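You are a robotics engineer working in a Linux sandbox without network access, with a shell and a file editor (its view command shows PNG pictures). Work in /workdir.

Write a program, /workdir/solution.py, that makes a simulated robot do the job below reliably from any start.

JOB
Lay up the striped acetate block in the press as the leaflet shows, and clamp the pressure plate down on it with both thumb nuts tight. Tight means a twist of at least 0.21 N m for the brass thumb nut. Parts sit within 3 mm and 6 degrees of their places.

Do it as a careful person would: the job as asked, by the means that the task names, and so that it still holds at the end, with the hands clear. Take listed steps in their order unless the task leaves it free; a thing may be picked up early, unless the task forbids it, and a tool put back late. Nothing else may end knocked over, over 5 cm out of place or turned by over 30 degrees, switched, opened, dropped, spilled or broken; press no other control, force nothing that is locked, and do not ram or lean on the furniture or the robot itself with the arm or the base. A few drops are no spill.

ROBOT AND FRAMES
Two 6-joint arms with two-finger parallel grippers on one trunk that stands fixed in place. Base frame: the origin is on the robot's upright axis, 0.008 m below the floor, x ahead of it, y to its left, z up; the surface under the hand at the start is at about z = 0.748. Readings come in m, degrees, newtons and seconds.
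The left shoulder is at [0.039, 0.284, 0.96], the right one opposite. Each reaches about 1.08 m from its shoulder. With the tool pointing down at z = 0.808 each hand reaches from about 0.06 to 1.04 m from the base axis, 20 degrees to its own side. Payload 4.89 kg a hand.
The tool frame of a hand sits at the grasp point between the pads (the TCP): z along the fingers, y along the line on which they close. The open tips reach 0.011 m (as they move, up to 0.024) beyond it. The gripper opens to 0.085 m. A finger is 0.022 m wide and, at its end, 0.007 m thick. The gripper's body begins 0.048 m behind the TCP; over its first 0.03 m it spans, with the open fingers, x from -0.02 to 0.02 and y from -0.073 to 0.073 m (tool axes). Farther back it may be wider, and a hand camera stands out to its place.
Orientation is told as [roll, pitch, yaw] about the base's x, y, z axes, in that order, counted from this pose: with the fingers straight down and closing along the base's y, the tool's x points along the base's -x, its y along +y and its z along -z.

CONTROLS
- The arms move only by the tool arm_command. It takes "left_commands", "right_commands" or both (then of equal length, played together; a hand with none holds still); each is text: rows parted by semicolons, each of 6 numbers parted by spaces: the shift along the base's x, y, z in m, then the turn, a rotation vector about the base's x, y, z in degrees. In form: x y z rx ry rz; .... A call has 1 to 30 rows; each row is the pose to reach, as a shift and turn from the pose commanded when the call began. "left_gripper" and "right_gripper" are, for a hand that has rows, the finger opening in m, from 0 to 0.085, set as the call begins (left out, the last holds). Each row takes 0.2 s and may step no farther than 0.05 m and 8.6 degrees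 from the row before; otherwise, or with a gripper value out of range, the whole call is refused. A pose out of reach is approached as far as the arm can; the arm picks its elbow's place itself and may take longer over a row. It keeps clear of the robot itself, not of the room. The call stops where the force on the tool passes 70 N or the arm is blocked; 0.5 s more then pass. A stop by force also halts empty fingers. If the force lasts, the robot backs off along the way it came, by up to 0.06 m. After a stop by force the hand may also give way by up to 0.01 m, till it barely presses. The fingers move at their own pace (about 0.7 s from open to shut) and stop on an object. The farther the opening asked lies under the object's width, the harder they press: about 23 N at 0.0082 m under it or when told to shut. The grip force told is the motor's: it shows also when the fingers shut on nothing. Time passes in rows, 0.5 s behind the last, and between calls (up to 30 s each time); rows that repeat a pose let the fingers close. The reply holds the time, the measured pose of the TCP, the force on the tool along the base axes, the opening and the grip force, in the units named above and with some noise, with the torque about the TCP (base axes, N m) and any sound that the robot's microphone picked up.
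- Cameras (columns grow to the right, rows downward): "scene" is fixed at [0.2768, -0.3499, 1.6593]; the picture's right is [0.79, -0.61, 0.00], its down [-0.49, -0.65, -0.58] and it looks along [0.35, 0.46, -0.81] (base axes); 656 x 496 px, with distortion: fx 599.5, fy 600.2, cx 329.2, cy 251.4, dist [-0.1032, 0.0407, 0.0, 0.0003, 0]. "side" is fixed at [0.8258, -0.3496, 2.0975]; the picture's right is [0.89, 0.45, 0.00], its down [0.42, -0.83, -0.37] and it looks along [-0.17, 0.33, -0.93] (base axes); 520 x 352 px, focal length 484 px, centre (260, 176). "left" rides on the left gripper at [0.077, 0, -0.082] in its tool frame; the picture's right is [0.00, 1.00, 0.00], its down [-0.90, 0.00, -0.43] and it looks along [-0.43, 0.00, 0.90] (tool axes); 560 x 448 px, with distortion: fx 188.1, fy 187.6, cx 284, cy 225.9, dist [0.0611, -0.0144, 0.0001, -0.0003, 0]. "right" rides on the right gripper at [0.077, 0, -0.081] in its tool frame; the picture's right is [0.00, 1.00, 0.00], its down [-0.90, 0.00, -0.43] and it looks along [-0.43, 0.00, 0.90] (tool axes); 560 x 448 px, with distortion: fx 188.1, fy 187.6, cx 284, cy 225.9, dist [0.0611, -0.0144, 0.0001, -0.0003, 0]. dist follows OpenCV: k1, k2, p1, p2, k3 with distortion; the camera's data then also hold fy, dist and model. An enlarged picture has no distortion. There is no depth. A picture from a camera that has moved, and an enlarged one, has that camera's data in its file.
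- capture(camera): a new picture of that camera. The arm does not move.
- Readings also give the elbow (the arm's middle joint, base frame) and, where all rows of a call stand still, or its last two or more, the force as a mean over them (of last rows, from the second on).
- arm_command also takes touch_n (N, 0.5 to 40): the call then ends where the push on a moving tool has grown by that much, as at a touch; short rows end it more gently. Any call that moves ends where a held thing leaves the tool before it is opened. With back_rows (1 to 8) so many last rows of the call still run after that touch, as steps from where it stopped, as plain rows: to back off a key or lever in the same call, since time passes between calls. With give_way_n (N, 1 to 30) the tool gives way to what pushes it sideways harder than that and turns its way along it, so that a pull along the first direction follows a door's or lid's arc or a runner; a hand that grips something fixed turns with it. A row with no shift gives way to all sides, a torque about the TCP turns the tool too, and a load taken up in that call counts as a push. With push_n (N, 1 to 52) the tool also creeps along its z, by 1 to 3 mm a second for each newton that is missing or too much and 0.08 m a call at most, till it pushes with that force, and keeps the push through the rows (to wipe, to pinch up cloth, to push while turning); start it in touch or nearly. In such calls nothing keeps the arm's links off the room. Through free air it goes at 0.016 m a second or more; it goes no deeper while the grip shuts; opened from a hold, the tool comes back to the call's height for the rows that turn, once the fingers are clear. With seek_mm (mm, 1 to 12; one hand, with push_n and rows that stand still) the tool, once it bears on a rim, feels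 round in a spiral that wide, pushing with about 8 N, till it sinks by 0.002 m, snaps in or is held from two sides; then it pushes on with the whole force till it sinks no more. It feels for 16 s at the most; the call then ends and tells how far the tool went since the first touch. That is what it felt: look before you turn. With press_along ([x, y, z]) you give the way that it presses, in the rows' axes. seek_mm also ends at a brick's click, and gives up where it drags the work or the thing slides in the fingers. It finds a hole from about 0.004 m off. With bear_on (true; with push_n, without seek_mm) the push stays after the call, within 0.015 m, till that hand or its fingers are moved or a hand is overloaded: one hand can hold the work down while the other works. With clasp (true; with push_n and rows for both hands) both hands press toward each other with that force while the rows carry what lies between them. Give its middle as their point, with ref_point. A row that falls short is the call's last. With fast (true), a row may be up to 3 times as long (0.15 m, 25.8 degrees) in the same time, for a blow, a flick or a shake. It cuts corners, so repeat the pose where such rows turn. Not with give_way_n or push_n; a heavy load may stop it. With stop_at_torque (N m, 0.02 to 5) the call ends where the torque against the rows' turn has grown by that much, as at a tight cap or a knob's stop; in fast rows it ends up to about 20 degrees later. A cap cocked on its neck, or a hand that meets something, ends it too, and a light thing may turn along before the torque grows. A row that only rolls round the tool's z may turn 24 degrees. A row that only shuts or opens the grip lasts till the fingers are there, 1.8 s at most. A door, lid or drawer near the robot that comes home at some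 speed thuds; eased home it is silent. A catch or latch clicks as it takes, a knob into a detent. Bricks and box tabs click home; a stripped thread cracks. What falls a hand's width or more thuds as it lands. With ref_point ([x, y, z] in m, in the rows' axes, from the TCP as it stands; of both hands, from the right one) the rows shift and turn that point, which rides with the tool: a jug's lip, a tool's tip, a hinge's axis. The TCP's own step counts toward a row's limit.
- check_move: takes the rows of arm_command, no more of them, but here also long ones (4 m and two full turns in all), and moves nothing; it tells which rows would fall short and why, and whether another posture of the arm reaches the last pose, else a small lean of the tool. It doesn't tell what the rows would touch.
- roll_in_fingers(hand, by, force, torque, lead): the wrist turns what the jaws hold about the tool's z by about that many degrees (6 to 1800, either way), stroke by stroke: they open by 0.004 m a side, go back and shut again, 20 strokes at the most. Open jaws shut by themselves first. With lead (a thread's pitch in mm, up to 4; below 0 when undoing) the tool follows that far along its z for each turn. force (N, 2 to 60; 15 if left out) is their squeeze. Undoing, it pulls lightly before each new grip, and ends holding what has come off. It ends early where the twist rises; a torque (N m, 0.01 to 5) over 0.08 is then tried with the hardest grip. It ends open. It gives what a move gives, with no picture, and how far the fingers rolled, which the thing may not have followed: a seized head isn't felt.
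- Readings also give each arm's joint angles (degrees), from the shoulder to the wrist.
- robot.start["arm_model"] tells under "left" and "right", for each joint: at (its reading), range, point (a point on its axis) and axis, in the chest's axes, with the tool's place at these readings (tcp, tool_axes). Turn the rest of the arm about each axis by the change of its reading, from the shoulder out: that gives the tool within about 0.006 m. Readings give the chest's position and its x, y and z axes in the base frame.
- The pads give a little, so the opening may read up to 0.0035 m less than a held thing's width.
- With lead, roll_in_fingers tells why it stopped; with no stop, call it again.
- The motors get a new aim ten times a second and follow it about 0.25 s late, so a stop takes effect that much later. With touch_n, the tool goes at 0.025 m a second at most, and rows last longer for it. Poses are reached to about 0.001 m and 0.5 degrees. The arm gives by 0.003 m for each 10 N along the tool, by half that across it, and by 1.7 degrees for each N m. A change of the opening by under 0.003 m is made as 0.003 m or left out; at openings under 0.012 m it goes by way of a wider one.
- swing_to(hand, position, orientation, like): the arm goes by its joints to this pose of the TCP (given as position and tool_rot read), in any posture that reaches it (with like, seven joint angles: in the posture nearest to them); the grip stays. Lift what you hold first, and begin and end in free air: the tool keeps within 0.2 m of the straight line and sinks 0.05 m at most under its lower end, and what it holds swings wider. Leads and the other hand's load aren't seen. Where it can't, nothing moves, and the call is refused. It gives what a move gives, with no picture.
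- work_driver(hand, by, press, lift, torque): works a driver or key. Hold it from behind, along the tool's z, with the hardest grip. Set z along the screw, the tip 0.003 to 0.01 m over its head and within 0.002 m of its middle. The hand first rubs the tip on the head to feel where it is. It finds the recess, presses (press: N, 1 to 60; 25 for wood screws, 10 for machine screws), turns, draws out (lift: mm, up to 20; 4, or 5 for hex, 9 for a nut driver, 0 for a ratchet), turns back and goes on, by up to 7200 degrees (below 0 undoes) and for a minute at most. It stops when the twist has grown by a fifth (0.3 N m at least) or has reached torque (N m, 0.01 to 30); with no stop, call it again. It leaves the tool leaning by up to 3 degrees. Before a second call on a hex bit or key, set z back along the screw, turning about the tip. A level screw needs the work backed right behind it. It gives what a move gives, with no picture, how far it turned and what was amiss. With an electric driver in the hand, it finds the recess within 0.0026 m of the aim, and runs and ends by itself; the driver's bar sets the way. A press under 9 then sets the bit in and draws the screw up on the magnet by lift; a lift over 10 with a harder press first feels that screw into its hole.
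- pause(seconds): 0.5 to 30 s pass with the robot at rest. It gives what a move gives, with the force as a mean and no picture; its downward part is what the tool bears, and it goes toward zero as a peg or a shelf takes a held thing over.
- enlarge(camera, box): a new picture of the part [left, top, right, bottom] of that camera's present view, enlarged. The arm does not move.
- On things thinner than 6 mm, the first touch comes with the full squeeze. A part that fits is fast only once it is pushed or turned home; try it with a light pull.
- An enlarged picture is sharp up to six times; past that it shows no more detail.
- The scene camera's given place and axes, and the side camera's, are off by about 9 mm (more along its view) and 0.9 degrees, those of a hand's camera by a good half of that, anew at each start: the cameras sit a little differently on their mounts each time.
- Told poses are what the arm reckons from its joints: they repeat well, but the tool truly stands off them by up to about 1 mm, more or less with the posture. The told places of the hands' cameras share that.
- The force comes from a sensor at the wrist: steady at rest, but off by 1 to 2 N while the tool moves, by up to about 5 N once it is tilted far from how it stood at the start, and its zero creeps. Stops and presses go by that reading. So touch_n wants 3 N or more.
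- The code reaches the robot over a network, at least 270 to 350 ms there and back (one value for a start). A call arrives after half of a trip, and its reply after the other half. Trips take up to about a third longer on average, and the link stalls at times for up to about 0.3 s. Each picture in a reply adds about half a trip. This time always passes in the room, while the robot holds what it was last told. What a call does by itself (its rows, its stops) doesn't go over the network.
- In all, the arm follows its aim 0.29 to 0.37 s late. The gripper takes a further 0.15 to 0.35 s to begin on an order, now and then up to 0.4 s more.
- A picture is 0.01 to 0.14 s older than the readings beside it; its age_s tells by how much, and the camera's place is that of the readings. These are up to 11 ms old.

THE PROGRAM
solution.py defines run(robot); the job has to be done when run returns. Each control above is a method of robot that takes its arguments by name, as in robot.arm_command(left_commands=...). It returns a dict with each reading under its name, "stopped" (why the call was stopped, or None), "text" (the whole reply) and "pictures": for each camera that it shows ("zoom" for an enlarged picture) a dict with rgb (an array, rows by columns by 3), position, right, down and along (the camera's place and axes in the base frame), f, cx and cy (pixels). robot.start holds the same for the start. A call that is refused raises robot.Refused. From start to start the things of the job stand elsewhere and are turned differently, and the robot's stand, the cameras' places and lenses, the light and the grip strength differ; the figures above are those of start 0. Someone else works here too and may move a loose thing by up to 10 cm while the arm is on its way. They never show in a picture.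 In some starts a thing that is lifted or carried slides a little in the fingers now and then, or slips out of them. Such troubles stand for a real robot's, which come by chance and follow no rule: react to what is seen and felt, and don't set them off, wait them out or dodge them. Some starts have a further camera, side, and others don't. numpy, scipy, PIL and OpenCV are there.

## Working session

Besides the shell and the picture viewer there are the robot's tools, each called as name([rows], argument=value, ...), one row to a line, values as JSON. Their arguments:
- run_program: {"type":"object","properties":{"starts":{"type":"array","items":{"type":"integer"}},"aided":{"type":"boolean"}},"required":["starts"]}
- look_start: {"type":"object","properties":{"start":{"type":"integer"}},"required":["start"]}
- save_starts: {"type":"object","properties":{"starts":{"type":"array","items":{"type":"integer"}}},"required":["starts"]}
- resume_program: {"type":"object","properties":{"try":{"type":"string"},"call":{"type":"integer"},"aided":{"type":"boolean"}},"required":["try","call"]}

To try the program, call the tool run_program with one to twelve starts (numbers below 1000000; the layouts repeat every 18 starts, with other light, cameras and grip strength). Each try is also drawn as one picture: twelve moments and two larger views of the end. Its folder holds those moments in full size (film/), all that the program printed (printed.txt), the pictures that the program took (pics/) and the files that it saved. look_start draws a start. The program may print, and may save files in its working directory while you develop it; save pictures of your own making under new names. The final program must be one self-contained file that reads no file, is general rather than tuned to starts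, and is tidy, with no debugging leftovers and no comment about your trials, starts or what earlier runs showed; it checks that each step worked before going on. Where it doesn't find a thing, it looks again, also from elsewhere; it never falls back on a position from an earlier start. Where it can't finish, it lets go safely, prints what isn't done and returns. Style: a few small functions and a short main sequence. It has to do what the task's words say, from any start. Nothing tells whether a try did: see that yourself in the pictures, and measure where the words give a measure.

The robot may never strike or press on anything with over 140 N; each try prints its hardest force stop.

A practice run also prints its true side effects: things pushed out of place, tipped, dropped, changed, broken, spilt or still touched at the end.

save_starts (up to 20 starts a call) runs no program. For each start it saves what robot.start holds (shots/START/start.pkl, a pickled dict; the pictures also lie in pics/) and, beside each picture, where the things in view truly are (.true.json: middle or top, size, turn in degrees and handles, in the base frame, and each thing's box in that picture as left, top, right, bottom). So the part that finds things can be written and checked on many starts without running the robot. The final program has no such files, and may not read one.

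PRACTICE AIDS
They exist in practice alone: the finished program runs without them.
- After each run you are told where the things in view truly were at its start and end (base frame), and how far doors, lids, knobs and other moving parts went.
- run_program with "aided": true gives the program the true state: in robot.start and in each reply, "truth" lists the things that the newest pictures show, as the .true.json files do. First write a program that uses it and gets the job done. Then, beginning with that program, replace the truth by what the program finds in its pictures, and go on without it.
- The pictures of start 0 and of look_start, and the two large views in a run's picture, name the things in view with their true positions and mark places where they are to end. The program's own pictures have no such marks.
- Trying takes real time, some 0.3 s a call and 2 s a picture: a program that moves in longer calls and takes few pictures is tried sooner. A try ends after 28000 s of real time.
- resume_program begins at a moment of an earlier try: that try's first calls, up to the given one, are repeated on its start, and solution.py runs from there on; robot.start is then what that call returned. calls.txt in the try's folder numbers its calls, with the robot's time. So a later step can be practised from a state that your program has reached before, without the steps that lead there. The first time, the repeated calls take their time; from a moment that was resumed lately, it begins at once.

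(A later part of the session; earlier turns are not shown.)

```bash
cd /workdir && grep -v "^bring\|^search\|^survey\|genexpr" runs/032_start1/out.txt | sed -n 5,24p | sed 's/  */ /g; s/stopped in row.*//' | cut -c1-130; echo ...; grep -n -A7 "^draw_out" runs/032_start1/out.txt | grep -v "bring\|search\|survey\|^--" | sed 's/  */ /g; s/stopped in row.*//; s/ thu.*//' | cut -c1-110;  grep -B3 -A2 "out of reach" runs/032_start11/out.txt | head -8 | cut -c1-120
```

```text
WAY nut
pick #50 t=92 thumb nut right turn0 lean-20 open42.0
 fit inspect pic15 q=0.67 [ 1. -0.3 3.7 -0. -0. -0. ] brass [1. 0.6 3.2] 0
 #57 r {'gripper': 0.018} [ 892.7 -115.1 776.1 0. -19.8 -0.2] F [0.3, 1.0, -0.1] T -0.05 gap 30.0 30.9 
set_aside #57 t=103 thumb nut right turn0 lean-20 open42.0
roll_again #58 t=108 right turn0 lean-20 open42.0
 #59 r {'touch_n': 5} [536.8 52. 767.3 0.2 60.2 -90. ] F [1.9, -0.2, 1.2] T 0.31 gap 30.0 30.8 
 short 5.6
 #62 r {'gripper': 0.018} [536.6 78.1 775.9 0.3 -20.2 -90.3] F [-0.5, -1.4, 0.6] T 0.0 gap 29.7 30.4 
 #64 r {'touch_n': 5} [536.8 51.8 762.9 0.2 60.3 -89.8] F [2.1, -0.9, 0.9] T 0.28 gap 29.7 31.0 
 short 21.7
WAY nut
pick #69 t=134 thumb nut left turn90 lean-20 open42.0
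 fit inspect pic17 q=0.88 [ 0.9 -2.5 -6. 0. 0. 0. ] brass [ 0.9 -1.5 1.2] 180
 #77 l {'gripper': 0.018} [526.2 68.8 769.9 -0.1 -20.3 0.1] F [-0.2, -1.0, 0.0] T 0.06 gap 29.7 30.8 
set_aside #77 t=152 thumb nut left turn90 lean-20 open42.0
roll_again #78 t=157 left turn90 lean-20 open42.0
 #79 l {'touch_n': 5} [537.4 87.9 770.8 -0.9 60.2 89.2] F [-1.6, -1.3, -4.1] T 0.22 gap 29.7 30.9 
 short 9.1
WAY nut
...
106:draw_out #230 t=522 pressure plate
107- #233 l {'touch_n': 5} [766.1 141.2 774.3 0. 0.1 27.6] F [-1.4, -0.3, 1.5] T 0.02 gap 14.9 0.0 
108- short 12.1
109- push 20.2 14.9
110- #238 l {} [755. 163.6 774.3 0. 0.3 27.8] F [0.2, -0.3, 0.8] T 0.01 gap 14.9 0.3 
122:draw_out #267 t=621 pressure plate
123- #270 l {'touch_n': 5} [761. 151.8 774.4 -0.2 -0.2 27.8] F [-0.4, -0.2, 0.6] T 0.02 gap 15.1 0.0 
124- short 12.1
125- push 19.4 15.7
129- pre[757. 162. 747.]p
138:draw_out #309 t=730 pressure plate
139- #312 l {'touch_n': 5} [757.6 160.8 774.5 0. 0.2 27.6] F [0.0, -0.6, 0.6] T 0.04 gap 14.9 0.1 
140- short 12.5
141- push 18.0 15.7
145- pre[739. 154. 747.]p
154:draw_out #351 t=839 pressure plate
155- #354 l {'touch_n': 5} [739.1 154.2 766.5 -0.1 0. 26.6] F [-0.3, -0.7, 1.2] T 0.04 gap 14.9 0.5 
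156- short 4.5
157- push 19.4 15.100000000000001
161- pre-
survey #134 t=331 [array([437.2,  71.8, 736.4])] 85
   thu- thu[ 831. -138.  739.]n bla[ 665. -165.  744.]b cre[710. 424. 744.]b bro[631. 353. 743.]b ora[777. 297. 738.]b t
survey #143 t=362 [array([449.3, 423.6, 744.6])]
Mishap: the left arm did not arrive (out of reach).
   thu- thu[ 831. -138.  739.]n bla[ 665. -165.  744.]b cre[710. 424. 744.]b bro[631. 353. 743.]b ora[777. 297. 738.]b t
survey #152 t=381 [array([449.3, -96.4, 744.6])]
--
survey #228 t=629 [array([437.3,  72.2, 736.3])] 85
```

```bash
cd /workdir && wc -l src/*.py && cat src/a_geo.py src/b_shapes.py
```

```text
  193 src/a_geo.py
   62 src/b_shapes.py
  128 src/c_find.py
  116 src/d_arm.py
  375 src/e_job.py
  874 total
"""Lays up the striped acetate block in the press and clamps it. Lengths are in mm, angles in degrees."""
import itertools
from collections import namedtuple

import cv2
import numpy as np
from scipy.ndimage import distance_transform_edt, gaussian_filter1d, maximum_filter
from scipy.optimize import linear_sum_assignment
from scipy.spatial.transform import Rotation

X, Y, Z = AXES = np.eye(3)
STRIPES = 'black cream brown orange teal red yellow red teal orange brown cream black'.split()
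# Width of each bar, and the hue, saturation and value of its top.
BARS = {'black': (14, (20, 0.18, 0.22)), 'cream': (10, (50, 0.13, 0.96)), 'brown': (14, (22, 0.68, 0.46)),
        'orange': (12, (28, 0.76, 0.93)), 'teal': (11, (178, 0.7, 0.64)), 'red': (12, (0, 0.78, 0.84)),
        'yellow': (16, (56, 0.59, 0.94))}
PLATE, NUT, POCKET, STUDS, CHAMFER = (224, 40, 8), (30, 30, 15), 164, (100, -100), 0.9
NUT_SEAT, LEAD, TORQUE, TRAY, RESTS = 33.5, 1.25, 0.24, 5, 10
UPTURNED = 'upturned nut'

Sighting = namedtuple('Sighting', 'pose size kind score colour')


def frame(position=(0, 0, 0), yaw=0, pitch=0, roll=0):
    pose = np.eye(4)
    pose[:3, :3] = Rotation.from_euler('xyz', [roll, pitch, yaw], degrees=True).as_matrix()
    pose[:3, 3] = position
    return pose


def to_world(pose, points):
    return np.asarray(points) @ pose[:3, :3].T + pose[:3, 3]


def to_local(pose, points):
    return (points - pose[:3, 3]) @ pose[:3, :3]


def yaw_of(pose):
    return np.degrees(np.arctan2(-pose[0, 1], pose[1, 1]))


def wrap(angle, period=180):
    return (angle + period / 2) % period - period / 2


def norm(vectors):
    return np.linalg.norm(vectors, axis=-1)


def tip_depth(gap):
    """How far the fingertips reach beyond the TCP at this opening."""
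    return np.sqrt(57.15 ** 2 - (gap / 2 - 5.7) ** 2) - 32.6


def box_edges(size, centre=(0, 0, 0), step=3):
    """Samples along a box's edges: point, tangent, and the normals of the two faces that meet there."""
    size, rows = np.array(size, float), []
    for axis, s, t in itertools.product(range(3), (-1, 1), (-1, 1)):
        a, b, c = np.roll(AXES, -axis, axis=0)
        for u in np.linspace(-1, 1, int(np.clip(size[axis] / step, 5, 24)) + 2)[1:-1]:
            rows.append((centre + (u * a + s * b + t * c) * size / 2, a, s * b, t * c))
    return np.array(rows)


def ring_edges(radius, centre, face=None, count=16):
    """Samples along a level circle: the rim of a cylinder's given face, or else a mark seen all round."""
    spokes = [np.cos(a) * X + np.sin(a) * Y for a in np.arange(count) * 2 * np.pi / count]
    return np.array([(centre + radius * n, np.cross(Z, n), *((Z, -Z) if face is None else (n, face))) for n in spokes])


def hidden(eye, points, boxes):
    """Which points have one of the boxes (pose, size) between them and the eye."""
    result = np.zeros(len(points), bool)
    for pose, size in boxes:
        start = to_local(pose, eye)
        half = np.array(size) / 2
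        cuts = (np.array([-half, half])[:, None] - start) / (to_local(pose, points) - start + 1e-9)
        enter, leave = cuts.min(0).max(1), cuts.max(0).min(1)
        result |= (enter < leave) & (enter < 1) & (leave > 0)
    return result


def hand_boxes(hand, gap):
    """The gripper's body, fingers and links, a little oversize."""
    tip, boxes = -tip_depth(gap), [(hand @ frame((0, 0, 80)), (62, 90, 64))]
    for side in (-1, 1):
        for out, up, size in ((3.8, 19, (23, 8.6, 39)), (9, 34, (17, 14, 40)), (22, 60, (34, 44, 44))):
            boxes.append((hand @ frame((0, side * (gap / 2 + out), tip + up)), size))
    return boxes


class View:
    """A pinhole picture with its camera's pose and the boxes that stand in its way."""

    def __init__(self, picture, mount, blockers):
        self.rgb = picture['rgb'].astype(np.float32)
        told = frame(np.array(picture['position']) * 1000)
        told[:3, :3] = np.transpose([picture[axis] for axis in ('right', 'down', 'along')])
        self.camera, self.blockers = told @ mount, blockers
        self.eye, self.f = self.camera[:3, 3], picture['f']
        self.centre = np.array([picture['cx'], picture['cy']]) - 0.5

    def project(self, points):
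        local = to_local(self.camera, points)
        return local[..., :2] / np.maximum(local[..., 2:], 1) * self.f + self.centre

    def colours(self, points):
        return cv2.remap(self.rgb, self.project(points).astype(np.float32), None, cv2.INTER_LINEAR,
                         borderMode=cv2.BORDER_REPLICATE)

    def shows(self, points, blockers=()):
        pixels = self.project(points)
        inside = ((pixels > 4) & (pixels < np.array(self.rgb.shape[1::-1]) - 5)).all(1)
        return inside & ~hidden(self.eye, points, [*self.blockers, *blockers])


def outline(view, edges, pose, blockers):
    """The visible silhouette: its points, tangents and outward directions across the line of sight."""
    points, tangents, first, second = (edges @ pose[:3, :3].T).swapaxes(0, 1)
    points = points + pose[:3, 3]
    sight = points - view.eye
    across = np.cross(tangents, sight)
    across /= norm(across)[:, None] * np.where((across * (first + second)).sum(1) < 0, -1, 1)[:, None]
    keep = ((first * sight).sum(1) * (second * sight).sum(1) < 0) & view.shows(points, blockers)
    bevel = CHAMFER * np.minimum((across * first).sum(1), (across * second).sum(1)).clip(0)
    return (points - across * bevel[:, None])[keep], tangents[keep], across[keep]


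def edge_profiles(views, edges, pose, blockers, spread, steps):
    """Edge strength in steps across the silhouette, and by how many steps each pose change moves it."""
    strengths, levers = [np.zeros((0, 2 * steps + 1))], [np.zeros((0, 6))]
    for view in views:
        points, tangents, across = outline(view, edges, pose, blockers)
        if len(points):
            local = across @ pose[:3, :3]
            lever = np.c_[local, np.radians(np.cross(to_local(pose, points), local))]
            pixel = 1 / norm(view.project(points + across) - view.project(points))[:, None]
            step = np.maximum(pixel / 2, norm(lever * spread)[:, None] / 12).clip(0.16)
            line = points[:, None] + np.arange(-steps, steps + 1)[:, None] * (across * step)[:, None]
            colours = np.mean([view.colours(line + (k * pixel * tangents)[:, None]) for k in range(-2, 3)], axis=0)
            strengths.append(2 * norm(gaussian_filter1d(colours, 1.6, axis=1, order=1, mode='nearest')))
            levers.append(lever / step)
    return np.concatenate(strengths), np.concatenate(levers)


def nudged(pose, change):
    return pose @ frame(change[:3], *change[:2:-1])


TRIALS = np.random.default_rng(0).normal(size=(4000, 6)) * np.linspace(0, 2, 4000)[:, None] ** 0.25


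def fit(views, edges, start, spread, blockers=()):
    """Lays a shape on the pictures' edges, as far from start as spread (mm, degrees; its own axes) allows.

    Returns its pose and the share of its outline that lies on an edge."""
    spread = np.array(spread, float) + 1e-6
    strength, lever = edge_profiles(views, edges, start, blockers, spread, 40)
    if len(lever) < 12:
        return start, 0
    merit, change = gaussian_filter1d(np.sqrt(strength), 1.5, axis=1), np.zeros(6)
    for trials in (TRIALS * spread, TRIALS[::4] * spread / 3):
        moves = ((change + trials) @ lever.T + 40.5).astype(int).clip(0, 80)
        change = change + trials[merit[np.arange(len(lever)), moves].mean(1).argmax()]
    for coarse, steps in ((0.8, 8), (0.3, 8), (0, 8), (0, 7)):
        strength, lever = edge_profiles(views, edges, nudged(start, change), blockers, spread * coarse, steps)
        if len(lever) < 12:
            return start, 0
        peak = strength[:, 1:-1].argmax(1) + 1
        before, top, after = (strength[np.arange(len(peak)), peak + k] for k in (-1, 0, 1))
        offset = peak - steps + ((after - before) / (2 * (2 * top - before - after).clip(1e-6))).clip(-1, 1)
        wanted = offset + lever @ change
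        for scale in np.linspace(4, 2, 4):
            weight = (top / 8).clip(0, 1) ** 2 / (1 + ((wanted - lever @ change) / scale) ** 2) ** 2 / 9
            change = np.linalg.solve(lever.T * weight @ lever + np.diag(spread ** -2), lever.T * weight @ wanted)
    return nudged(start, change), np.mean((abs(wanted - lever @ change) < 2.5) * np.interp(top, (4, 10), (0, 1)))


def corners_of(pose, size):
    return to_world(pose, np.array(list(itertools.product((-0.5, 0.5), repeat=3))) * size)


def best_of(fits):
    return max(fits, key=lambda result: result[1])


def levelled(pose):
    return frame(pose[:3, 3], yaw_of(pose))


def above(pose, height):
    return frame(height * Z) @ pose


def pad_edges(gap):
    """The lines that the hand's camera sees on the two finger pads."""
    lines = np.array([[(-10, 2, 2), (-10, 5, 2)], [(-6, 0, 0), (6, 0, 0)], [(11, 0, 6), (11, 0, 34)],
                      [(-11, 6.5, 5), (-11, 6.5, 34)], [(-11, 1.5, 6), (-11, 1.5, 34)], [(-11, 2.5, 37.5), (-11, 5.5, 37.5)]])
    return np.array([((point + (0, gap / 2, -tip_depth(gap))) * (1, side, 1), (b - a) / norm(b - a), Z, -Z)
                     for side in (-1, 1) for a, b in lines for point in np.linspace(a, b, 10)])


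def press_edges():
    """The press's upper edges, about the middle of the pocket's floor."""
    pocket = box_edges((164, 51, 6.7), (0, 0, 3.35))
    pocket[:, 2:, :2] *= -1
    edges = np.concatenate([box_edges((226, 80, 14), (0, 0, -7)), box_edges((176, 63, 6.7), (0, 0, 3.35)), pocket,
                            *(ring_edges(3, (x, 0, 40), count=8) for x in STUDS)])
    return edges[edges[:, 0, 2] > -1]


def part_edges(kind, size):
    if 'nut' in kind:
        top = 3.5 if kind == UPTURNED else 7.5
        return np.concatenate([ring_edges(15, top * Z, Z, 32), ring_edges(15, (top - 11) * Z, -Z, 32), ring_edges(4.5, 7.5 * Z)])
    if kind == 'plate':
        return np.concatenate([box_edges((222.6, 38.6, 8)), *(ring_edges(5.3, (x, 0, 4)) for x in STUDS)])
    return box_edges(size)


class Part:
    """A bar, the plate or a nut: its place in the press, and where it was last seen."""

    def __init__(self, name, size, place, colour=None):
        self.name, self.kind, self.size = name, name.split()[-1], np.array(size, float)
        self.place, self.colour = frame(place), colour
        self.seen, self.sure, self.arm = None, True, None

    def note(self, pose, size=None, kind=None):
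        """Remembers where the part is; a rough size tells which way up a bar is."""
        size = self.size if size is None else np.sort(self.size)[np.argsort(np.argsort(size))]
        self.seen = Sighting(pose, size, kind or self.kind, 1, self.colour)

    def mismatch(self, sighting):
        """How badly a sighting suits this part."""
        if self.kind not in sighting.kind:
            return 1e3
        misses = [max(0.85 - sighting.score, 0) / 0.11]
        if self.kind == 'bar':
            hue, saturation, value = np.transpose([self.colour, sighting.colour])
            misses += [wrap(np.ptp(hue), 360) * min(saturation) ** 2 / 3, np.ptp(saturation) / 0.12,
                       np.ptp(np.log(value + 0.1)) / 0.17, (min(sighting.size) - self.size[0]) / 1.5]
        return norm(misses) ** 2


def parts_list():
    """The parts in the leaflet's order, the bars from the far end of the pocket to the near one."""
    parts, end = [], POCKET / 2
    for name in STRIPES:
        width, colour = BARS[name]
        parts.append(Part(name + ' bar', (width, 50, 18), (end - width / 2, 0, 9), colour))
        end -= width
    parts[-1].place[0, 3] -= (end + POCKET / 2) / 2
    return [*parts, Part('pressure plate', PLATE, (0, 0, 22)), *(Part('thumb nut', NUT, (x, 0, 41.5)) for x in STUDS)]
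```

```bash
cd /workdir && cat src/c_find.py src/d_arm.py
```

```text
class Scan:
    """Pictures of one patch of the table from several sides, searched for shapes."""

    def __init__(self, views, centre, half=240):
        self.views, self.centre, self.half, self.layers = views, centre, half, {}

    def grid(self, z, pixel):
        steps = np.arange(-self.half, self.half, pixel)
        return np.stack(np.meshgrid(steps + self.centre[0], steps + self.centre[1], z, indexing='ij'), -1)[:, :, 0]

    def layer(self, z, pixel):
        """The edges that would lie at height z, as one map for each of 36 directions away from the cameras."""
        if (z, pixel) not in self.layers:
            grid, total, seen = self.grid(z, pixel), 0, 0
            kernel = np.cos(np.radians(np.arange(360) - np.arange(0, 360, 10)[:, None], dtype='f')).clip(0) ** 9
            for view in self.views:
                shown = view.shows(grid[::4, ::4].reshape(-1, 3)).reshape(len(grid) // 4, -1).repeat(4, 0).repeat(4, 1)
                gx, gy = np.gradient(cv2.GaussianBlur(view.colours(grid), (0, 0), 0.8), axis=(0, 1))
                xx, xy, yy = (gx * gx).sum(2), (gx * gy).sum(2), (gy * gy).sum(2)
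                strength, sight = np.sqrt(xx + yy), grid - view.eye
                away = np.degrees(np.arctan2(sight[..., 1], sight[..., 0]))
                angle = away + wrap(np.degrees(np.arctan2(2 * xy, xx - yy)) / 2 - away)
                weight = np.sqrt((strength - 0.7).clip(0) / (maximum_filter(strength, 5) + 2))
                total, seen = total + kernel[:, angle.astype(int)] * (weight * shown), seen + shown
            self.layers[z, pixel] = np.pad((100 * total / seen.clip(2)).astype(np.uint8), ((0, 0), (64, 64), (64, 64)))
        return self.layers[z, pixel]

    def scores(self, edges, z, pixel, yaws):
        """For each place, how well the shape's level edges are seen on all four sides, and at which yaw."""
        n = int(2 * self.half / pixel)
        best, best_yaw = np.zeros((2, n, n), np.float32)
        edges = edges[abs(edges[:, 2:, 2].sum(1)) == 1]
        outward = edges[:, 2:].sum(1)
        angles = np.degrees(np.arctan2(outward[:, 1], outward[:, 0]))
        sides = np.rint(angles / 90).astype(int) % 4
        layers = [self.layer(round(z + height), pixel) for height in edges[:, 0, 2]]
        for yaw in yaws:
            ways = np.rint((angles + yaw + 180 * (outward[:, 2] < 0)) / 10).astype(int) % 36
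            shifts = np.rint(to_world(frame(yaw=yaw), edges[:, 0]) / pixel).astype(int) + 64
            sums = np.zeros((4, n, n), np.uint16)
            for layer, way, side, (i, j, _) in zip(layers, ways, sides, shifts):
                sums[side] += layer[way, i:i + n, j:j + n]
            means = sums / (50 * np.bincount(sides)[:, None, None].astype('f'))
            score = (means.mean(0) + means.min(0)) / 2
            best_yaw[score > best] = yaw
            best = np.maximum(best, score)
        return best, best_yaw

    def find(self, edges, heights, pixel, yaws, least):
        """The (score, pose) of each place where the shape may be, the best first."""
        found = []
        for z in heights:
            score, yaw = self.scores(edges, z, pixel, yaws)
            peaks = (score == maximum_filter(score, 9)) & (score > least)
            found += zip(score[peaks], map(frame, self.grid(z, pixel)[peaks], yaw[peaks]))
        return sorted(found, key=lambda item: -item[0])

    def guesses(self, foot):
        """The parts that may stand this high over the table, the likelier places and ways up scoring higher."""
        shapes = [('nut', NUT, 0, 1, [0], 0.5), ('plate', PLATE, 0, 2, range(-90, 90, 2), 0.5)]
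        shapes += [('bar', size, handicap, 1, range(-90, 90, 5), 0.36) for w in (10, 12, 14, 16)
                   for size, handicap in (((w, 50, 18), 0), ((18, 50, w), 0.06), ((18, w, 50), 0.16))]
        self.layers.clear()
        for kind, size, handicap, *search in shapes:
            height = self.centre[2] + size[2] / 2 + foot + RESTS * (kind == 'plate' and foot == TRAY)
            for score, pose in self.find(part_edges(kind, size), [height], *search):
                yield Sighting(pose, np.array(size, float), kind, score - handicap - max(foot - TRAY, 0) / 150, None)

    def is_borne(self, guess, fixed):
        """Whether it is low enough to lie on a tray, or has one of the fixed boxes right under it."""
        sole = to_world(guess.pose, (CORE * (2, 1, 0) - Z / 2) * guess.size - 5 * Z)
        return sole[0, 2] <= self.centre[2] + TRAY + 1 + RESTS * (guess.kind == 'plate') or any(holds_any(box, sole) for box in fixed)

    def sightings(self, fixed, strewn):
        """The parts on edges that nothing else accounts for; strewn ones may lie aslant and on top of the fixed boxes."""
        feet, spread, found = range(0, 40, TRAY) if strewn else (0, TRAY), (1, 1, 2, 5 * strewn, 5 * strewn, 2), []
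        for guess in sorted((guess for foot in feet for guess in self.guesses(foot)), key=lambda guess: -guess.score):
            if self.is_borne(guess, fixed) and not any(overlap(guess, other) for other in fixed + found):
                taken = [(other[0], np.add(other[1], (3, 3, 0))) for other in fixed + found]
                sizes = guess.size, guess.size + 2 * (guess.size < 16) * (guess.kind == 'bar')
                pose, share, size = best_of((*fit(self.views, part_edges(guess.kind, size), guess.pose, spread, taken), size)
                                            for size in sizes)
                seen = Sighting(levelled(pose), size, guess.kind, (guess.score + share) / 2, top_colour(self.views, pose, size))
                if share > 0.55 and seen.score > 0.5 and not any(overlap(seen, other) for other in found):
                    found.append(seen)
        return found

    def free_spot(self):
        """The place near the centre with the most bare table around it, and how much that is."""
        grid, seen, busy = self.grid(self.centre[2], 4), 0, 0
        for view in self.views:
            shown = view.shows(grid.reshape(-1, 3)).reshape(grid.shape[:2])
            slope = np.hypot(*np.gradient(cv2.GaussianBlur(view.colours(grid), (0, 0), 0.8), axis=(0, 1)))
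            seen, busy = seen + shown, busy + (shown & (norm(slope) > 10))
        room = distance_transform_edt(np.pad((seen > 0) & (2 * busy <= seen), 1), 4)[1:-1, 1:-1]
        best = np.argmax(room.clip(0, 130) - norm(grid - self.centre) / 3)
        return grid.reshape(-1, 3)[best], room.flat[best]


def top_colour(views, pose, size):
    """Hue, saturation and value of a box's top, from the picture in which it glares least."""
    top = to_world(pose, np.array([[(x, y, 0.5) for x in (-0.2, 0, 0.2) for y in np.linspace(-0.4, 0.4, 15)]]) * size)
    rgb = min((np.median(view.colours(top)[0], axis=0) for view in views), key=min)
    return cv2.cvtColor(rgb[None, None] / 255, cv2.COLOR_RGB2HSV)[0, 0]


def holds_any(box, points):
    return (abs(to_local(box[0], points)) < np.divide(box[1], 2)).all(1).any()


def overlap(a, b):
    """Whether two boxes (pose, size) cut well into each other."""
    return any(holds_any(one, to_world(other[0], CORE * other[1])) for one, other in ((a, b), (b, a)))


CORE = np.array(list(itertools.product(np.linspace(-0.25, 0.25, 5), np.linspace(-0.42, 0.42, 9), (-0.25, 0.25))))


def identify(parts, sightings):
    """Shares the sightings out among the parts; none goes to a part if it suits another kind much better."""
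    least = np.array([min(part.mismatch(sighting) for part in parts_list()) for sighting in sightings])
    costs = np.array([[part.mismatch(sighting) for sighting in sightings] for part in parts])
    costs = np.c_[np.where(costs < least + 4, costs, 1e3), np.full((len(parts), len(parts)), 25)]
    for part, column in zip(parts, linear_sum_assignment(costs)[1]):
        if column < len(sightings):
            part.note(*sightings[column][:3])


class Trouble(Exception):
    """A step did not work out."""


def angles_of(pose):
    return Rotation.from_matrix(pose[:3, :3]).as_euler('xyz', degrees=True)


class Arm:
    """One arm. Its hand frame has z up and y along the jaws; the camera rides on the -x side."""

    def __init__(self, robot, name):
        self.robot, self.name = robot, name
        self.side = 1 if name == 'left' else -1
        self.pivot = (np.add(robot.start['arm_model'][name]['point'][0], robot.start['chest position'])) * 1000
        self.mount, self.park = np.eye(4), frame((330, 430 if name == 'left' else -290, 1180))
        self.read(robot.start)
        self.lens = robot.start['pictures'][name]
        self.camera = np.linalg.inv(self.hand) @ View(self.lens, self.mount, []).camera

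    def read(self, reply):
        self.hand = frame(np.array(reply[self.name + '_position']) * 1000, *reply[self.name + '_tool_rot'][::-1])
        self.gap = reply[self.name + '_finger_gap'] * 1000
        self.holds = reply[self.name + '_gripper_force'] > 5
        self.push, self.torque = reply[self.name + '_wrist_force'][2], reply[self.name + '_ft_torque'][2]
        return reply['stopped']

    def send(self, rows, **options):
        options[self.name + '_commands'] = ';'.join(' '.join(f'{value:.5f}' for value in row) for row in rows)
        try:
            return self.read(self.robot.arm_command(**options))
        except self.robot.Refused as refusal:
            raise Trouble(f'a move was refused ({refusal})') from None

    def move(self, *poses, step=45, **options):
        """Goes through the poses in straight lines; returns why it was stopped, if it was."""
        corners = [np.r_[pose[:3, 3], angles_of(pose)] for pose in (self.hand, *poses)]
        path = [nudged(np.eye(4), point) for a, b in zip(corners, corners[1:])
                for point in np.linspace(a, b, int(max(norm((b - a)[:3]) / step, norm((b - a)[3:]) / 8)) + 2)[1:]]
        for first in range(0, len(path), 30):
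            stopped = self.send([np.r_[(pose - self.hand)[:3, 3] / 1000,
                                       Rotation.from_matrix(pose[:3, :3] @ self.hand[:3, :3].T).as_rotvec(degrees=True)]
                                 for pose in path[first:first + 30]], **options)
            if stopped:
                return stopped

    def go(self, *poses):
        poses = [self.within_reach(pose, 2) for pose in poses]
        stopped = self.move(*poses)
        if stopped or norm((self.hand - poses[-1])[:3, 3]) > 8:
            raise Trouble(f'the {self.name} arm did not arrive ({stopped or "out of reach"})')

    def feel(self, pose, step=2, force=5):
        """Creeps toward the pose until it touches; returns how far it stayed short."""
        self.move(pose, step=step, touch_n=force)
        return norm((self.hand - pose)[:3, 3])

    def twist(self, yaw, step=23, **options):
        """Turns about the upright to this yaw; returns whether the torque stopped it."""
        by = yaw - yaw_of(self.hand)
        rows = [(0, 0, 0, 0, 0, turn) for turn in np.linspace(0, by, int(abs(by) / step) + 2)[1:]]
        return 'torque' in (self.send(rows, **options) or '')

    def bear_down(self, force):
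        for _ in range(5):
            if self.push < force - 2:
                self.send([(0, 0, -depth, 0, 0, 0) for depth in np.linspace(0, (force - self.push) / 3300, 5)[1:]])

    def let_up(self):
        clear = above(self.hand, 40)
        if self.move(clear, step=10):
            self.move(clear, step=10)

    def grip(self, gap):
        self.send([np.zeros(6)], **{self.name + '_gripper': np.clip(gap, 0, 85) / 1000})

    def look(self, points):
        """An enlarged picture, taken at rest, that takes in the points."""
        self.read(self.robot.pause(seconds=0.5))
        local = to_local(self.hand @ self.camera @ self.mount, points)
        flat = (local[:, :2] / local[:, 2:].clip(1)).clip(-1.4, 1.4)
        square, (k1, k2) = norm(flat)[:, None] ** 2, self.lens['dist'][:2]
        pixels = flat * (1 + k1 * square + k2 * square ** 2) * self.lens['f'] + (self.lens['cx'], self.lens['cy'])
        whole = np.array(self.lens['rgb'].shape[1::-1])
        half = whole / 2 * np.clip(max(np.ptp(pixels, axis=0) / whole), 0.2, 1)
        middle = np.clip((pixels.min(0) + pixels.max(0)) / 2, half, whole - half)
        reply = self.robot.enlarge(camera=self.name, box=[int(v) for v in np.r_[middle - half, middle + half]])
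        return View(reply['pictures']['zoom'], self.mount, hand_boxes(self.hand, self.gap))

    def calibrate(self):
        """Finds how the camera sits on its mount from where it sees the finger pads."""
        self.grip(50)
        for pitch in (0, -20, -40):
            self.go(self.park @ frame(pitch=pitch))
            view = self.look(corners_of(self.hand, (36, 84, 48)))
            view.blockers = []
            to_camera = np.linalg.inv(view.camera) @ self.hand
            edges = pad_edges(self.gap) @ to_camera[:3, :3].T
            edges[:, 0] += to_camera[:3, 3]
            seen, share = best_of(fit([view], edges, view.camera @ frame(depth * Z), (5, 5, 4, 0.35, 0.35, 0.35))
                                  for depth in range(-24, 25, 8))
            if share > 0.7:
                self.mount = np.linalg.inv(seen) @ view.camera
                return
        raise Trouble(f'the {self.name} camera does not show the fingers clearly')

    def spare_reach(self, hand):
        """How much farther out the arm could stretch from this pose."""
        wrist = to_world(hand, 242 * Z) - self.pivot
        return np.sqrt(max(826 ** 2 - wrist[2] ** 2, 0)) + 100 - norm(wrist[:2])

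    def within_reach(self, hand, spare):
        outward = (hand[:3, 3] - self.pivot) * (1, 1, 0)
        return frame(outward / norm(outward) * min(self.spare_reach(hand) - spare, 0)) @ hand
```

```bash
cd /workdir && cat src/e_job.py
```

```text
Grip = namedtuple('Grip', 'turn lean hold size opening gauges rolls')


def grips(part):
    """Ways to take a part, turned so that the jaws close along its y; hold is the hand's pose on it.

    A grip across a bar gauges which way up it is; a leaning one can roll a fallen part upright."""
    turns = range(0, 360, {'bar': 90, 'plate': 180, 'nut': 30}[part.kind])
    for turn, lean, spare in itertools.product(turns, (0, -20, 20), (8, 5) if part.kind == 'bar' else (12, 6)):
        size = part.seen.size[[1, 0, 2]] if turn % 180 else part.seen.size
        tips = (size[0] / 2 - 12.5) * X - 3 * Z * (not part.sure) if size[1] == 50 else -3 * Z
        yield Grip(turn, lean, frame(tips, pitch=lean) @ frame(tip_depth(size[1]) * Z), size, max(size[1], 18) + spare,
                   size[1] <= 18, lean < 0 and (size[0] == 18 or part.seen.kind == UPTURNED))


def clearance(hand, gap, boxes):
    """The least distance from the hand and its camera to the boxes."""
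    own = [*hand_boxes(hand, gap), (hand @ frame((-77, 0, 85)), (45, 45, 45))]
    points = np.concatenate([to_world(pose, RIMS * size) for pose, size in own])
    return min((abs(to_local(box[0], points)) - np.divide(box[1], 2)).max(1).min() for box in boxes)


RIMS = box_edges((1, 1, 1))[:, 0]
TILTS = sorted(itertools.product(range(-30, 31, 15), range(-21, 22, 7)), key=norm)
HOVER, ROLL = 35, 80


class Job:
    """What is known of the work place, and the steps done on it."""

    def __init__(self, robot):
        self.arms = [Arm(robot, 'left'), Arm(robot, 'right')]
        self.arm, self.todo, self.done = self.arms[0], parts_list(), []
        self.press = self.spot = self.clue = None
        self.table, self.missed = 748, []

    def fixed(self):
        """Boxes for the press and what is in it."""
        boxes = [(frame(-7 * Z), (225, 79, 13.5)), *((frame((x, 0, 20)), (7, 7, 39)) for x in STUDS)]
        for side in (-1, 1):
            boxes += [(frame((85 * side, 0, 3)), (5, 62, 6)), (frame((0, 28.5 * side, 3)), (175, 5, 6))]
        return [(self.press @ pose, size) for pose, size in boxes + [(part.place, part.size - 1) for part in self.done]]

    def travel(self, arm, goal):
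        """Parks the other arm, then goes up, across well in front of the leaflet, and down to the goal."""
        if arm is not self.arm:
            self.travel(self.arm, self.arm.park)
            self.arm = arm
        start, end = (above(pose, max(self.table + 105 - pose[2, 3], 0)) for pose in (arm.hand, goal))
        detour = [frame(-70 * X) @ pose for pose in (start, end) if pose[2, 3] < self.table + 200]
        arm.go(start, *(detour if abs(end - start)[1, 3] > 100 else ()), end, goal)

    def nearest_arm(self, pose, enough=1000):
        return max([self.arm, *self.arms], key=lambda arm: min(arm.spare_reach(pose), enough))

    def scan(self, centre, radius=210):
        """Pictures of the table around the centre from three sides."""
        centre, views = np.r_[centre[:2], self.table], []
        arm = self.nearest_arm(frame(centre))
        for ahead, inward, pitch in ((-170, 0, -18), (40, 30, 0), (-70, 210, -10)):
            x, y, z = centre + (ahead, -inward * arm.side, 280)
            y = y if x > 600 else max(y, -40) if arm.side > 0 else min(y, 180)
            attempt(self.travel, arm, arm.within_reach(frame((max(x, 330), y, z), 0, pitch), 25))
            if arm.gap < 80:
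                arm.grip(85)
            views.append(arm.look(ring_edges(radius, centre)[:, 0]))
        return Scan(views, centre, min(8 * (radius // 8 + 4), 240))

    def find_press(self):
        for centre in ((760, 90), (600, 10), (760, -200), (760, 350)):
            scan = self.scan(centre, 240)
            for _, guess in scan.find(press_edges(), self.table + np.arange(-15, 30, 6.7), 2, range(-90, 90, 2), 0.45)[:3]:
                press, share = fit(scan.views, press_edges(), guess, (3, 3, 4, 0, 0, 1.5))
                if share > 0.6:
                    self.press, self.clue, self.table = press, press, press[2, 3] - 14
                    return
        raise Trouble('the press is not to be seen')

    def find_spot(self):
        self.spot, room = self.scan((max(self.press[0, 3] - 240, 440), 70)).free_spot()
        if room < 50:
            raise Trouble('there is no bare table to set parts down on')

    def survey(self, centres, radius=210, strewn=True):
        """Looks around the centres for the parts whose place is not known."""
        found = []
        for centre in centres:
            found += self.scan(centre, radius).sightings(self.fixed() + self.loose() + found, strewn)
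        identify([part for part in self.todo if not part.seen], [seen for seen in found if self.misses(seen) < 5])

    def misses(self, seen):
        return sum(overlap(seen, miss) for miss, _ in self.missed)

    def loose(self):
        return [part.seen[:2] for part in self.todo if part.seen]

    def beside_press(self):
        return [self.press[:3, 3] + (15, 260 * arm.side, 0) for arm in self.arms]

    def search(self, part):
        """Looks for a missing part, first where it was lost, and makes sure of it with a closer look."""
        around = [self.press[:3, 3], *self.beside_press()]
        for centre in (self.clue[:3, 3], *around, *(centre - 220 * X for centre in around)):
            self.survey([centre])
            if part.seen:
                centre, part.seen = part.seen.pose[:3, 3], None
                self.survey([centre], int(max(part.size) / 2 + 70))
            if part.seen:
                return
        raise Trouble(f'the {part.name} is not to be seen')

    def inspect(self, part, spread, least, tilts=((0, 0),)):
        """The exact pose of a part under the hand, levelled."""
        seen = part.seen
        view = self.arm.look(corners_of(seen.pose, seen.size + (24, 24, 6)))
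        others = [box for box in self.fixed() + self.loose() if not overlap(box, seen)]
        for tilt in tilts:
            pose, share = fit([view], part_edges(seen.kind, seen.size), seen.pose @ frame(0, 0, *tilt),
                              np.array([1, 1, 1, 2 * any(tilt), 3 * any(tilt), 1]) * spread, others)
            if share > (0.78 if any(tilt) else least):
                return levelled(pose)
        raise Trouble(f'the {part.name} is not where it should be')

    def which_way_up(self, nut):
        pose = nut.seen.pose
        self.travel(self.nearest_arm(pose, 50), above(pose, 70))
        view = self.arm.look(corners_of(pose, nut.size + (24, 24, 6)))
        pose, share, kind = best_of((*fit([view], part_edges(kind, NUT), above(pose, lift), (2, 2, 2, 0, 0, 0)), kind)
                                    for kind, lift in (('nut', 0), (UPTURNED, 0), (UPTURNED, 4)))
        if share > 0.7:
            nut.note(pose, kind=kind)

    def choose(self, part):
        """The best arm and grip for a part, and whether that takes it straight to its place."""
        others, options = self.fixed() + self.loose()[1:], []
        fallen = part.seen.size[2] != part.size[2] or part.seen.kind == UPTURNED
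        doubtful = part.kind == 'bar' and not part.sure
        for grip in grips(part):
            hand = part.seen.pose @ frame(yaw=grip.turn) @ grip.hold
            goal = above(self.press @ part.place @ grip.hold, HOVER)
            cost = (10 * max(1.5 - clearance(hand, grip.opening, others), 0) - min(grip.opening - grip.size[1], 12)
                    + abs(grip.lean) / 5 + abs(yaw_of(hand)) / 30 + 5 * max(abs(yaw_of(hand)) - 115, 0)
                    + (12 if grip.gauges else 32 * doubtful) + 16 * (fallen and not grip.rolls)
                    + 12 * sum(np.allclose(hand, miss, atol=(0.3, 0.3, 0.3, 10)) for _, miss in self.missed))
            for arm in self.arms:
                reaches = arm.spare_reach(goal) > 10 or arm is self.nearest_arm(goal)
                direct = reaches and not (fallen or doubtful or grip.lean or grip.gauges)
                spare = arm.spare_reach(above(hand, 50))
                options.append((cost + 12 * (not direct) + 5 * max(10 - spare, 0) - spare / 200, arm, grip, direct))
        return min(options, key=lambda option: option[0])[1:]

    def pick(self, part, arm, grip):
        hold, pose = frame(yaw=grip.turn) @ grip.hold, part.seen.pose
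        self.missed.append((part.seen, pose @ hold))
        self.travel(arm, above(pose @ hold, 50))
        arm.grip(grip.opening)
        try:
            pose = self.inspect(part, 1.6, 0.6, TILTS)
        except Trouble:
            if self.misses(part.seen) < 2:
                raise
        arm.go(above(pose @ hold, grip.size[2] / 2 + 10))
        if arm.feel(pose @ hold, step=3) > (3.5 if part.sure else grip.size[2] / 2 + 3):
            raise Trouble(f'something is in the way at the {part.name}')
        arm.grip(grip.size[1] - 12)
        if not arm.holds or min(abs(arm.gap - part.size)) > 2.5:
            raise Trouble(f'the fingers missed the {part.name}')
        self.missed.pop()

    def draw_out(self, plate):
        """Slides the plate away from the side of the press with the fingertips, to make room for a grip."""
        pose, arm = plate.seen.pose, self.nearest_arm(plate.seen.pose)
        side = to_local(self.press, pose[:3, 3])[1]
        if abs(side) > 35:
            self.travel(arm, above(pose, 60))
            arm.grip(15)
            arm.feel(above(pose, 15))
            arm.bear_down(20)
            arm.move(frame(25 * np.sign(side) * self.press[:3, 1]) @ arm.hand, step=2)
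            arm.let_up()

    def release(self):
        arm = self.arm
        arm.grip(arm.gap + 7)
        arm.go(above(arm.hand, 12), above(arm.hand, 50))

    def put_down(self):
        """Lowers whatever the hand holds until it rests, and lets go."""
        if self.arm.holds:
            self.arm.feel(above(self.arm.hand, self.table - self.arm.hand[2, 3]))
        self.release()

    def set_aside(self, part, arm, grip):
        """Sets the part on bare table, for a better grip or the other arm."""
        size = grip.size.copy()
        if size[1] <= 18:
            size[size <= 18] = part.size[0] + 18 - arm.gap
            size[1] = arm.gap
        size = size[::-1] if grip.rolls else size
        rest = frame(self.spot + size[2] / 2 * Z, 90 * arm.side)
        self.travel(arm, above(rest @ frame(pitch=ROLL * grip.rolls) @ grip.hold, 20))
        if grip.rolls and part.kind == 'nut':
            self.roll_again(arm, grip)
        self.put_down()
        part.note(rest, size, None if grip.rolls else part.seen.kind)
        part.sure = part.sure or grip.gauges

    def roll_again(self, arm, grip):
        """Stands the half-turned nut on its rim, swings the open fingers back around it, and rolls it on."""
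        arm.feel(above(arm.hand, -25))
        arm.grip(arm.gap + 4)
        swing = [arm.hand @ np.linalg.inv(grip.hold) @ frame(pitch=-pitch) @ grip.hold for pitch in range(0, ROLL + 1, 10)]
        arm.go(*swing)
        arm.grip(grip.size[1] - 12)
        arm.go(*(above(pose, 10) for pose in swing[::-1]))

    def refit_press(self, part, arm, grip):
        view, edges = arm.look(corners_of(self.press, (240, 90, 10))), press_edges()
        held = (arm.hand @ np.linalg.inv(grip.hold), part.size + 2)
        edges = edges[view.shows(to_world(self.press, edges[:, 0]), [*self.fixed(), held])]
        press, share = fit([view], edges, self.press, (1.2, 1.2, 1.2, 0, 0, 0.3))
        if share < 0.4:
            raise Trouble('the press is not where it was')
        self.press = press

    def refit_hold(self, part, arm, grip):
        """The hand's pose on the part as it sits in the fingers now."""
        held = arm.hand @ np.linalg.inv(grip.hold)
        view = arm.look(corners_of(held, part.size + 12))
        view.blockers = view.blockers * (part.kind != 'bar')
        # Between the pads a bar's end bevels look as dark as the pads.
        edges = part_edges(part.kind, part.size - CHAMFER * Y)
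        held, share = fit([view], edges, held, (1.5, 0.3, 2, 0, 1.5 if part.kind == 'plate' else 0.5, 0.3))
        if share < 0.4 or not arm.holds:
            raise Trouble(f'the {part.name} has slipped in the fingers')
        return np.linalg.inv(held) @ arm.hand

    def insert(self, part, arm, grip):
        """Lowers the part into its place, feeling for it; a bar is then slid up to the one before."""
        slides = len(self.done) < len(STRIPES) - 1
        self.travel(arm, above(self.press @ part.place @ grip.hold, HOVER))
        self.refit_press(part, arm, grip)
        for x, y in ((0, 0), (0, 0), (0, 1), (0, -1), (-1.5, 0), (1.5, 0)):
            hand = self.press @ part.place @ frame((x - 3 * slides, y, 0)) @ self.refit_hold(part, arm, grip)
            arm.go(above(hand, HOVER - 7))
            if arm.feel(hand) < (10 if part.kind == 'plate' else 3.5):
                break
            arm.go(above(arm.hand, 8), above(hand, HOVER))
        else:
            raise Trouble(f'the {part.name} does not go into its place')
        if slides:
            arm.feel(frame(5 * self.press[:3, 0]) @ arm.hand, step=1, force=4)
        self.release()
        part.arm = arm
        self.check(part)

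    def check(self, part):
        part.note(self.press @ part.place)
        self.travel(part.arm, above(part.seen.pose, 70))
        self.inspect(part, 0.8, 0.35)

    def review(self):
        """When a part will not go in: finds the press anew, and takes back the last bar if it has been upset."""
        attempt(self.find_press)
        if 0 < len(self.done) <= len(STRIPES):
            last = self.done.pop()
            self.todo.insert(0, last)
            last.seen, last.sure = None, False
            self.survey([(self.press @ last.place)[:3, 3]], 95)
            if not last.seen or norm((last.seen.pose - self.press @ last.place)[:3, 3]) < 4 and last.seen.size[2] == 18:
                self.done.append(self.todo.pop(0))

    def bring(self, part):
        """Takes a part to its place, or else aside for a new grip; one that is lost is looked for."""
        if not part.seen:
            self.search(part)
        if part.kind == 'nut':
            attempt(self.which_way_up, part)
        if any(norm(pose[:3, 3] - self.spot) < 100 for pose, _ in self.loose()[1:]):
            self.find_spot()
        arm, grip, direct = self.choose(part)
        if attempt(self.pick, part, arm, grip):
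            if direct and attempt(self.insert, part, arm, grip):
                self.done.append(self.todo.pop(0))
                return
            if arm.holds and attempt(self.set_aside, part, arm, grip):
                if direct:
                    self.review()
                return
        self.clue = arm.hand
        attempt(self.put_down)
        if part.kind == 'plate' and self.misses(part.seen) > 1:
            attempt(self.draw_out, part)
        part.seen, part.sure = None, False

    def assemble(self):
        for _ in range(80):
            self.bring(self.todo[0])
            if not self.todo:
                return
        raise Trouble(f'the {self.todo[0].name} could not be put in its place')

    def meet_nut(self, nut, yaw, gap, height):
        """Brings the fingertips, this far apart, down to a height over the nut's middle."""
        arm, hand = nut.arm, frame(nut.seen.pose[:3, 3] + (tip_depth(gap) + height) * Z, yaw)
        self.travel(arm, above(frame(hand[:3, 3], yaw_of(arm.hand)), 30))
        if abs(arm.gap - gap) > 3:
            arm.grip(gap)
        arm.twist(yaw)
        arm.go(above(hand, 14))
        if arm.feel(hand, step=4) > 4:
            raise Trouble('something is in the way at a thumb nut')
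        return arm

    def turn_nut(self, nut):
        """One stroke with the nut between the fingers; returns whether it has come to bear."""
        arm = self.meet_nut(nut, 115, 40, -3)
        arm.grip(NUT[0] - 5)
        bears = arm.twist(-115, stop_at_torque=0.1)
        nut.place[2, 3] = max(nut.place[2, 3] - LEAD * (115 - yaw_of(arm.hand)) / 360, NUT_SEAT)
        nut.note(self.press @ nut.place)
        arm.grip(40)
        return bears

    def thumb_nut(self, nut):
        """Twists a nut with the fingertips pressed on it, which slips later than a grip; returns the twist it bore."""
        arm = self.meet_nut(nut, 40, 15, NUT[2] / 2)
        zero = arm.torque
        arm.bear_down(31)
        arm.twist(-40, step=4)
        torque = arm.torque - zero
        arm.let_up()
        return torque

    def clamp(self):
        """Works the nuts by turns, so that the plate stays level, until both are tight."""
        nuts = self.done[-2:]
        for _ in range(16):
            if all([self.turn_nut(nut) for nut in nuts]) and min([self.thumb_nut(nut) for nut in nuts * 2][2:]) >= TORQUE:
                break
        else:
            raise Trouble('a thumb nut does not get tight')
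        for nut in nuts:
            nut.place[2, 3] = NUT_SEAT
            self.check(nut)


def attempt(step, *arguments):
    try:
        step(*arguments)
    except Trouble as trouble:
        print(f'Mishap: {trouble}.')
        return False
    return True


def run(robot):
    job = Job(robot)
    try:
        for arm in job.arms[::-1]:
            arm.calibrate()
        job.find_press()
        job.find_spot()
        job.survey(job.beside_press(), strewn=False)
        job.assemble()
        if not attempt(job.clamp):
            job.review()
            job.clamp()
        print('The block is laid up and clamped.')
    except Trouble as trouble:
        print(f'Stopped, as {trouble}. Not done:', *(f'{part.name},' for part in job.todo), 'clamping.')
        attempt(job.put_down)
    attempt(job.travel, job.arm, job.arm.park)
```

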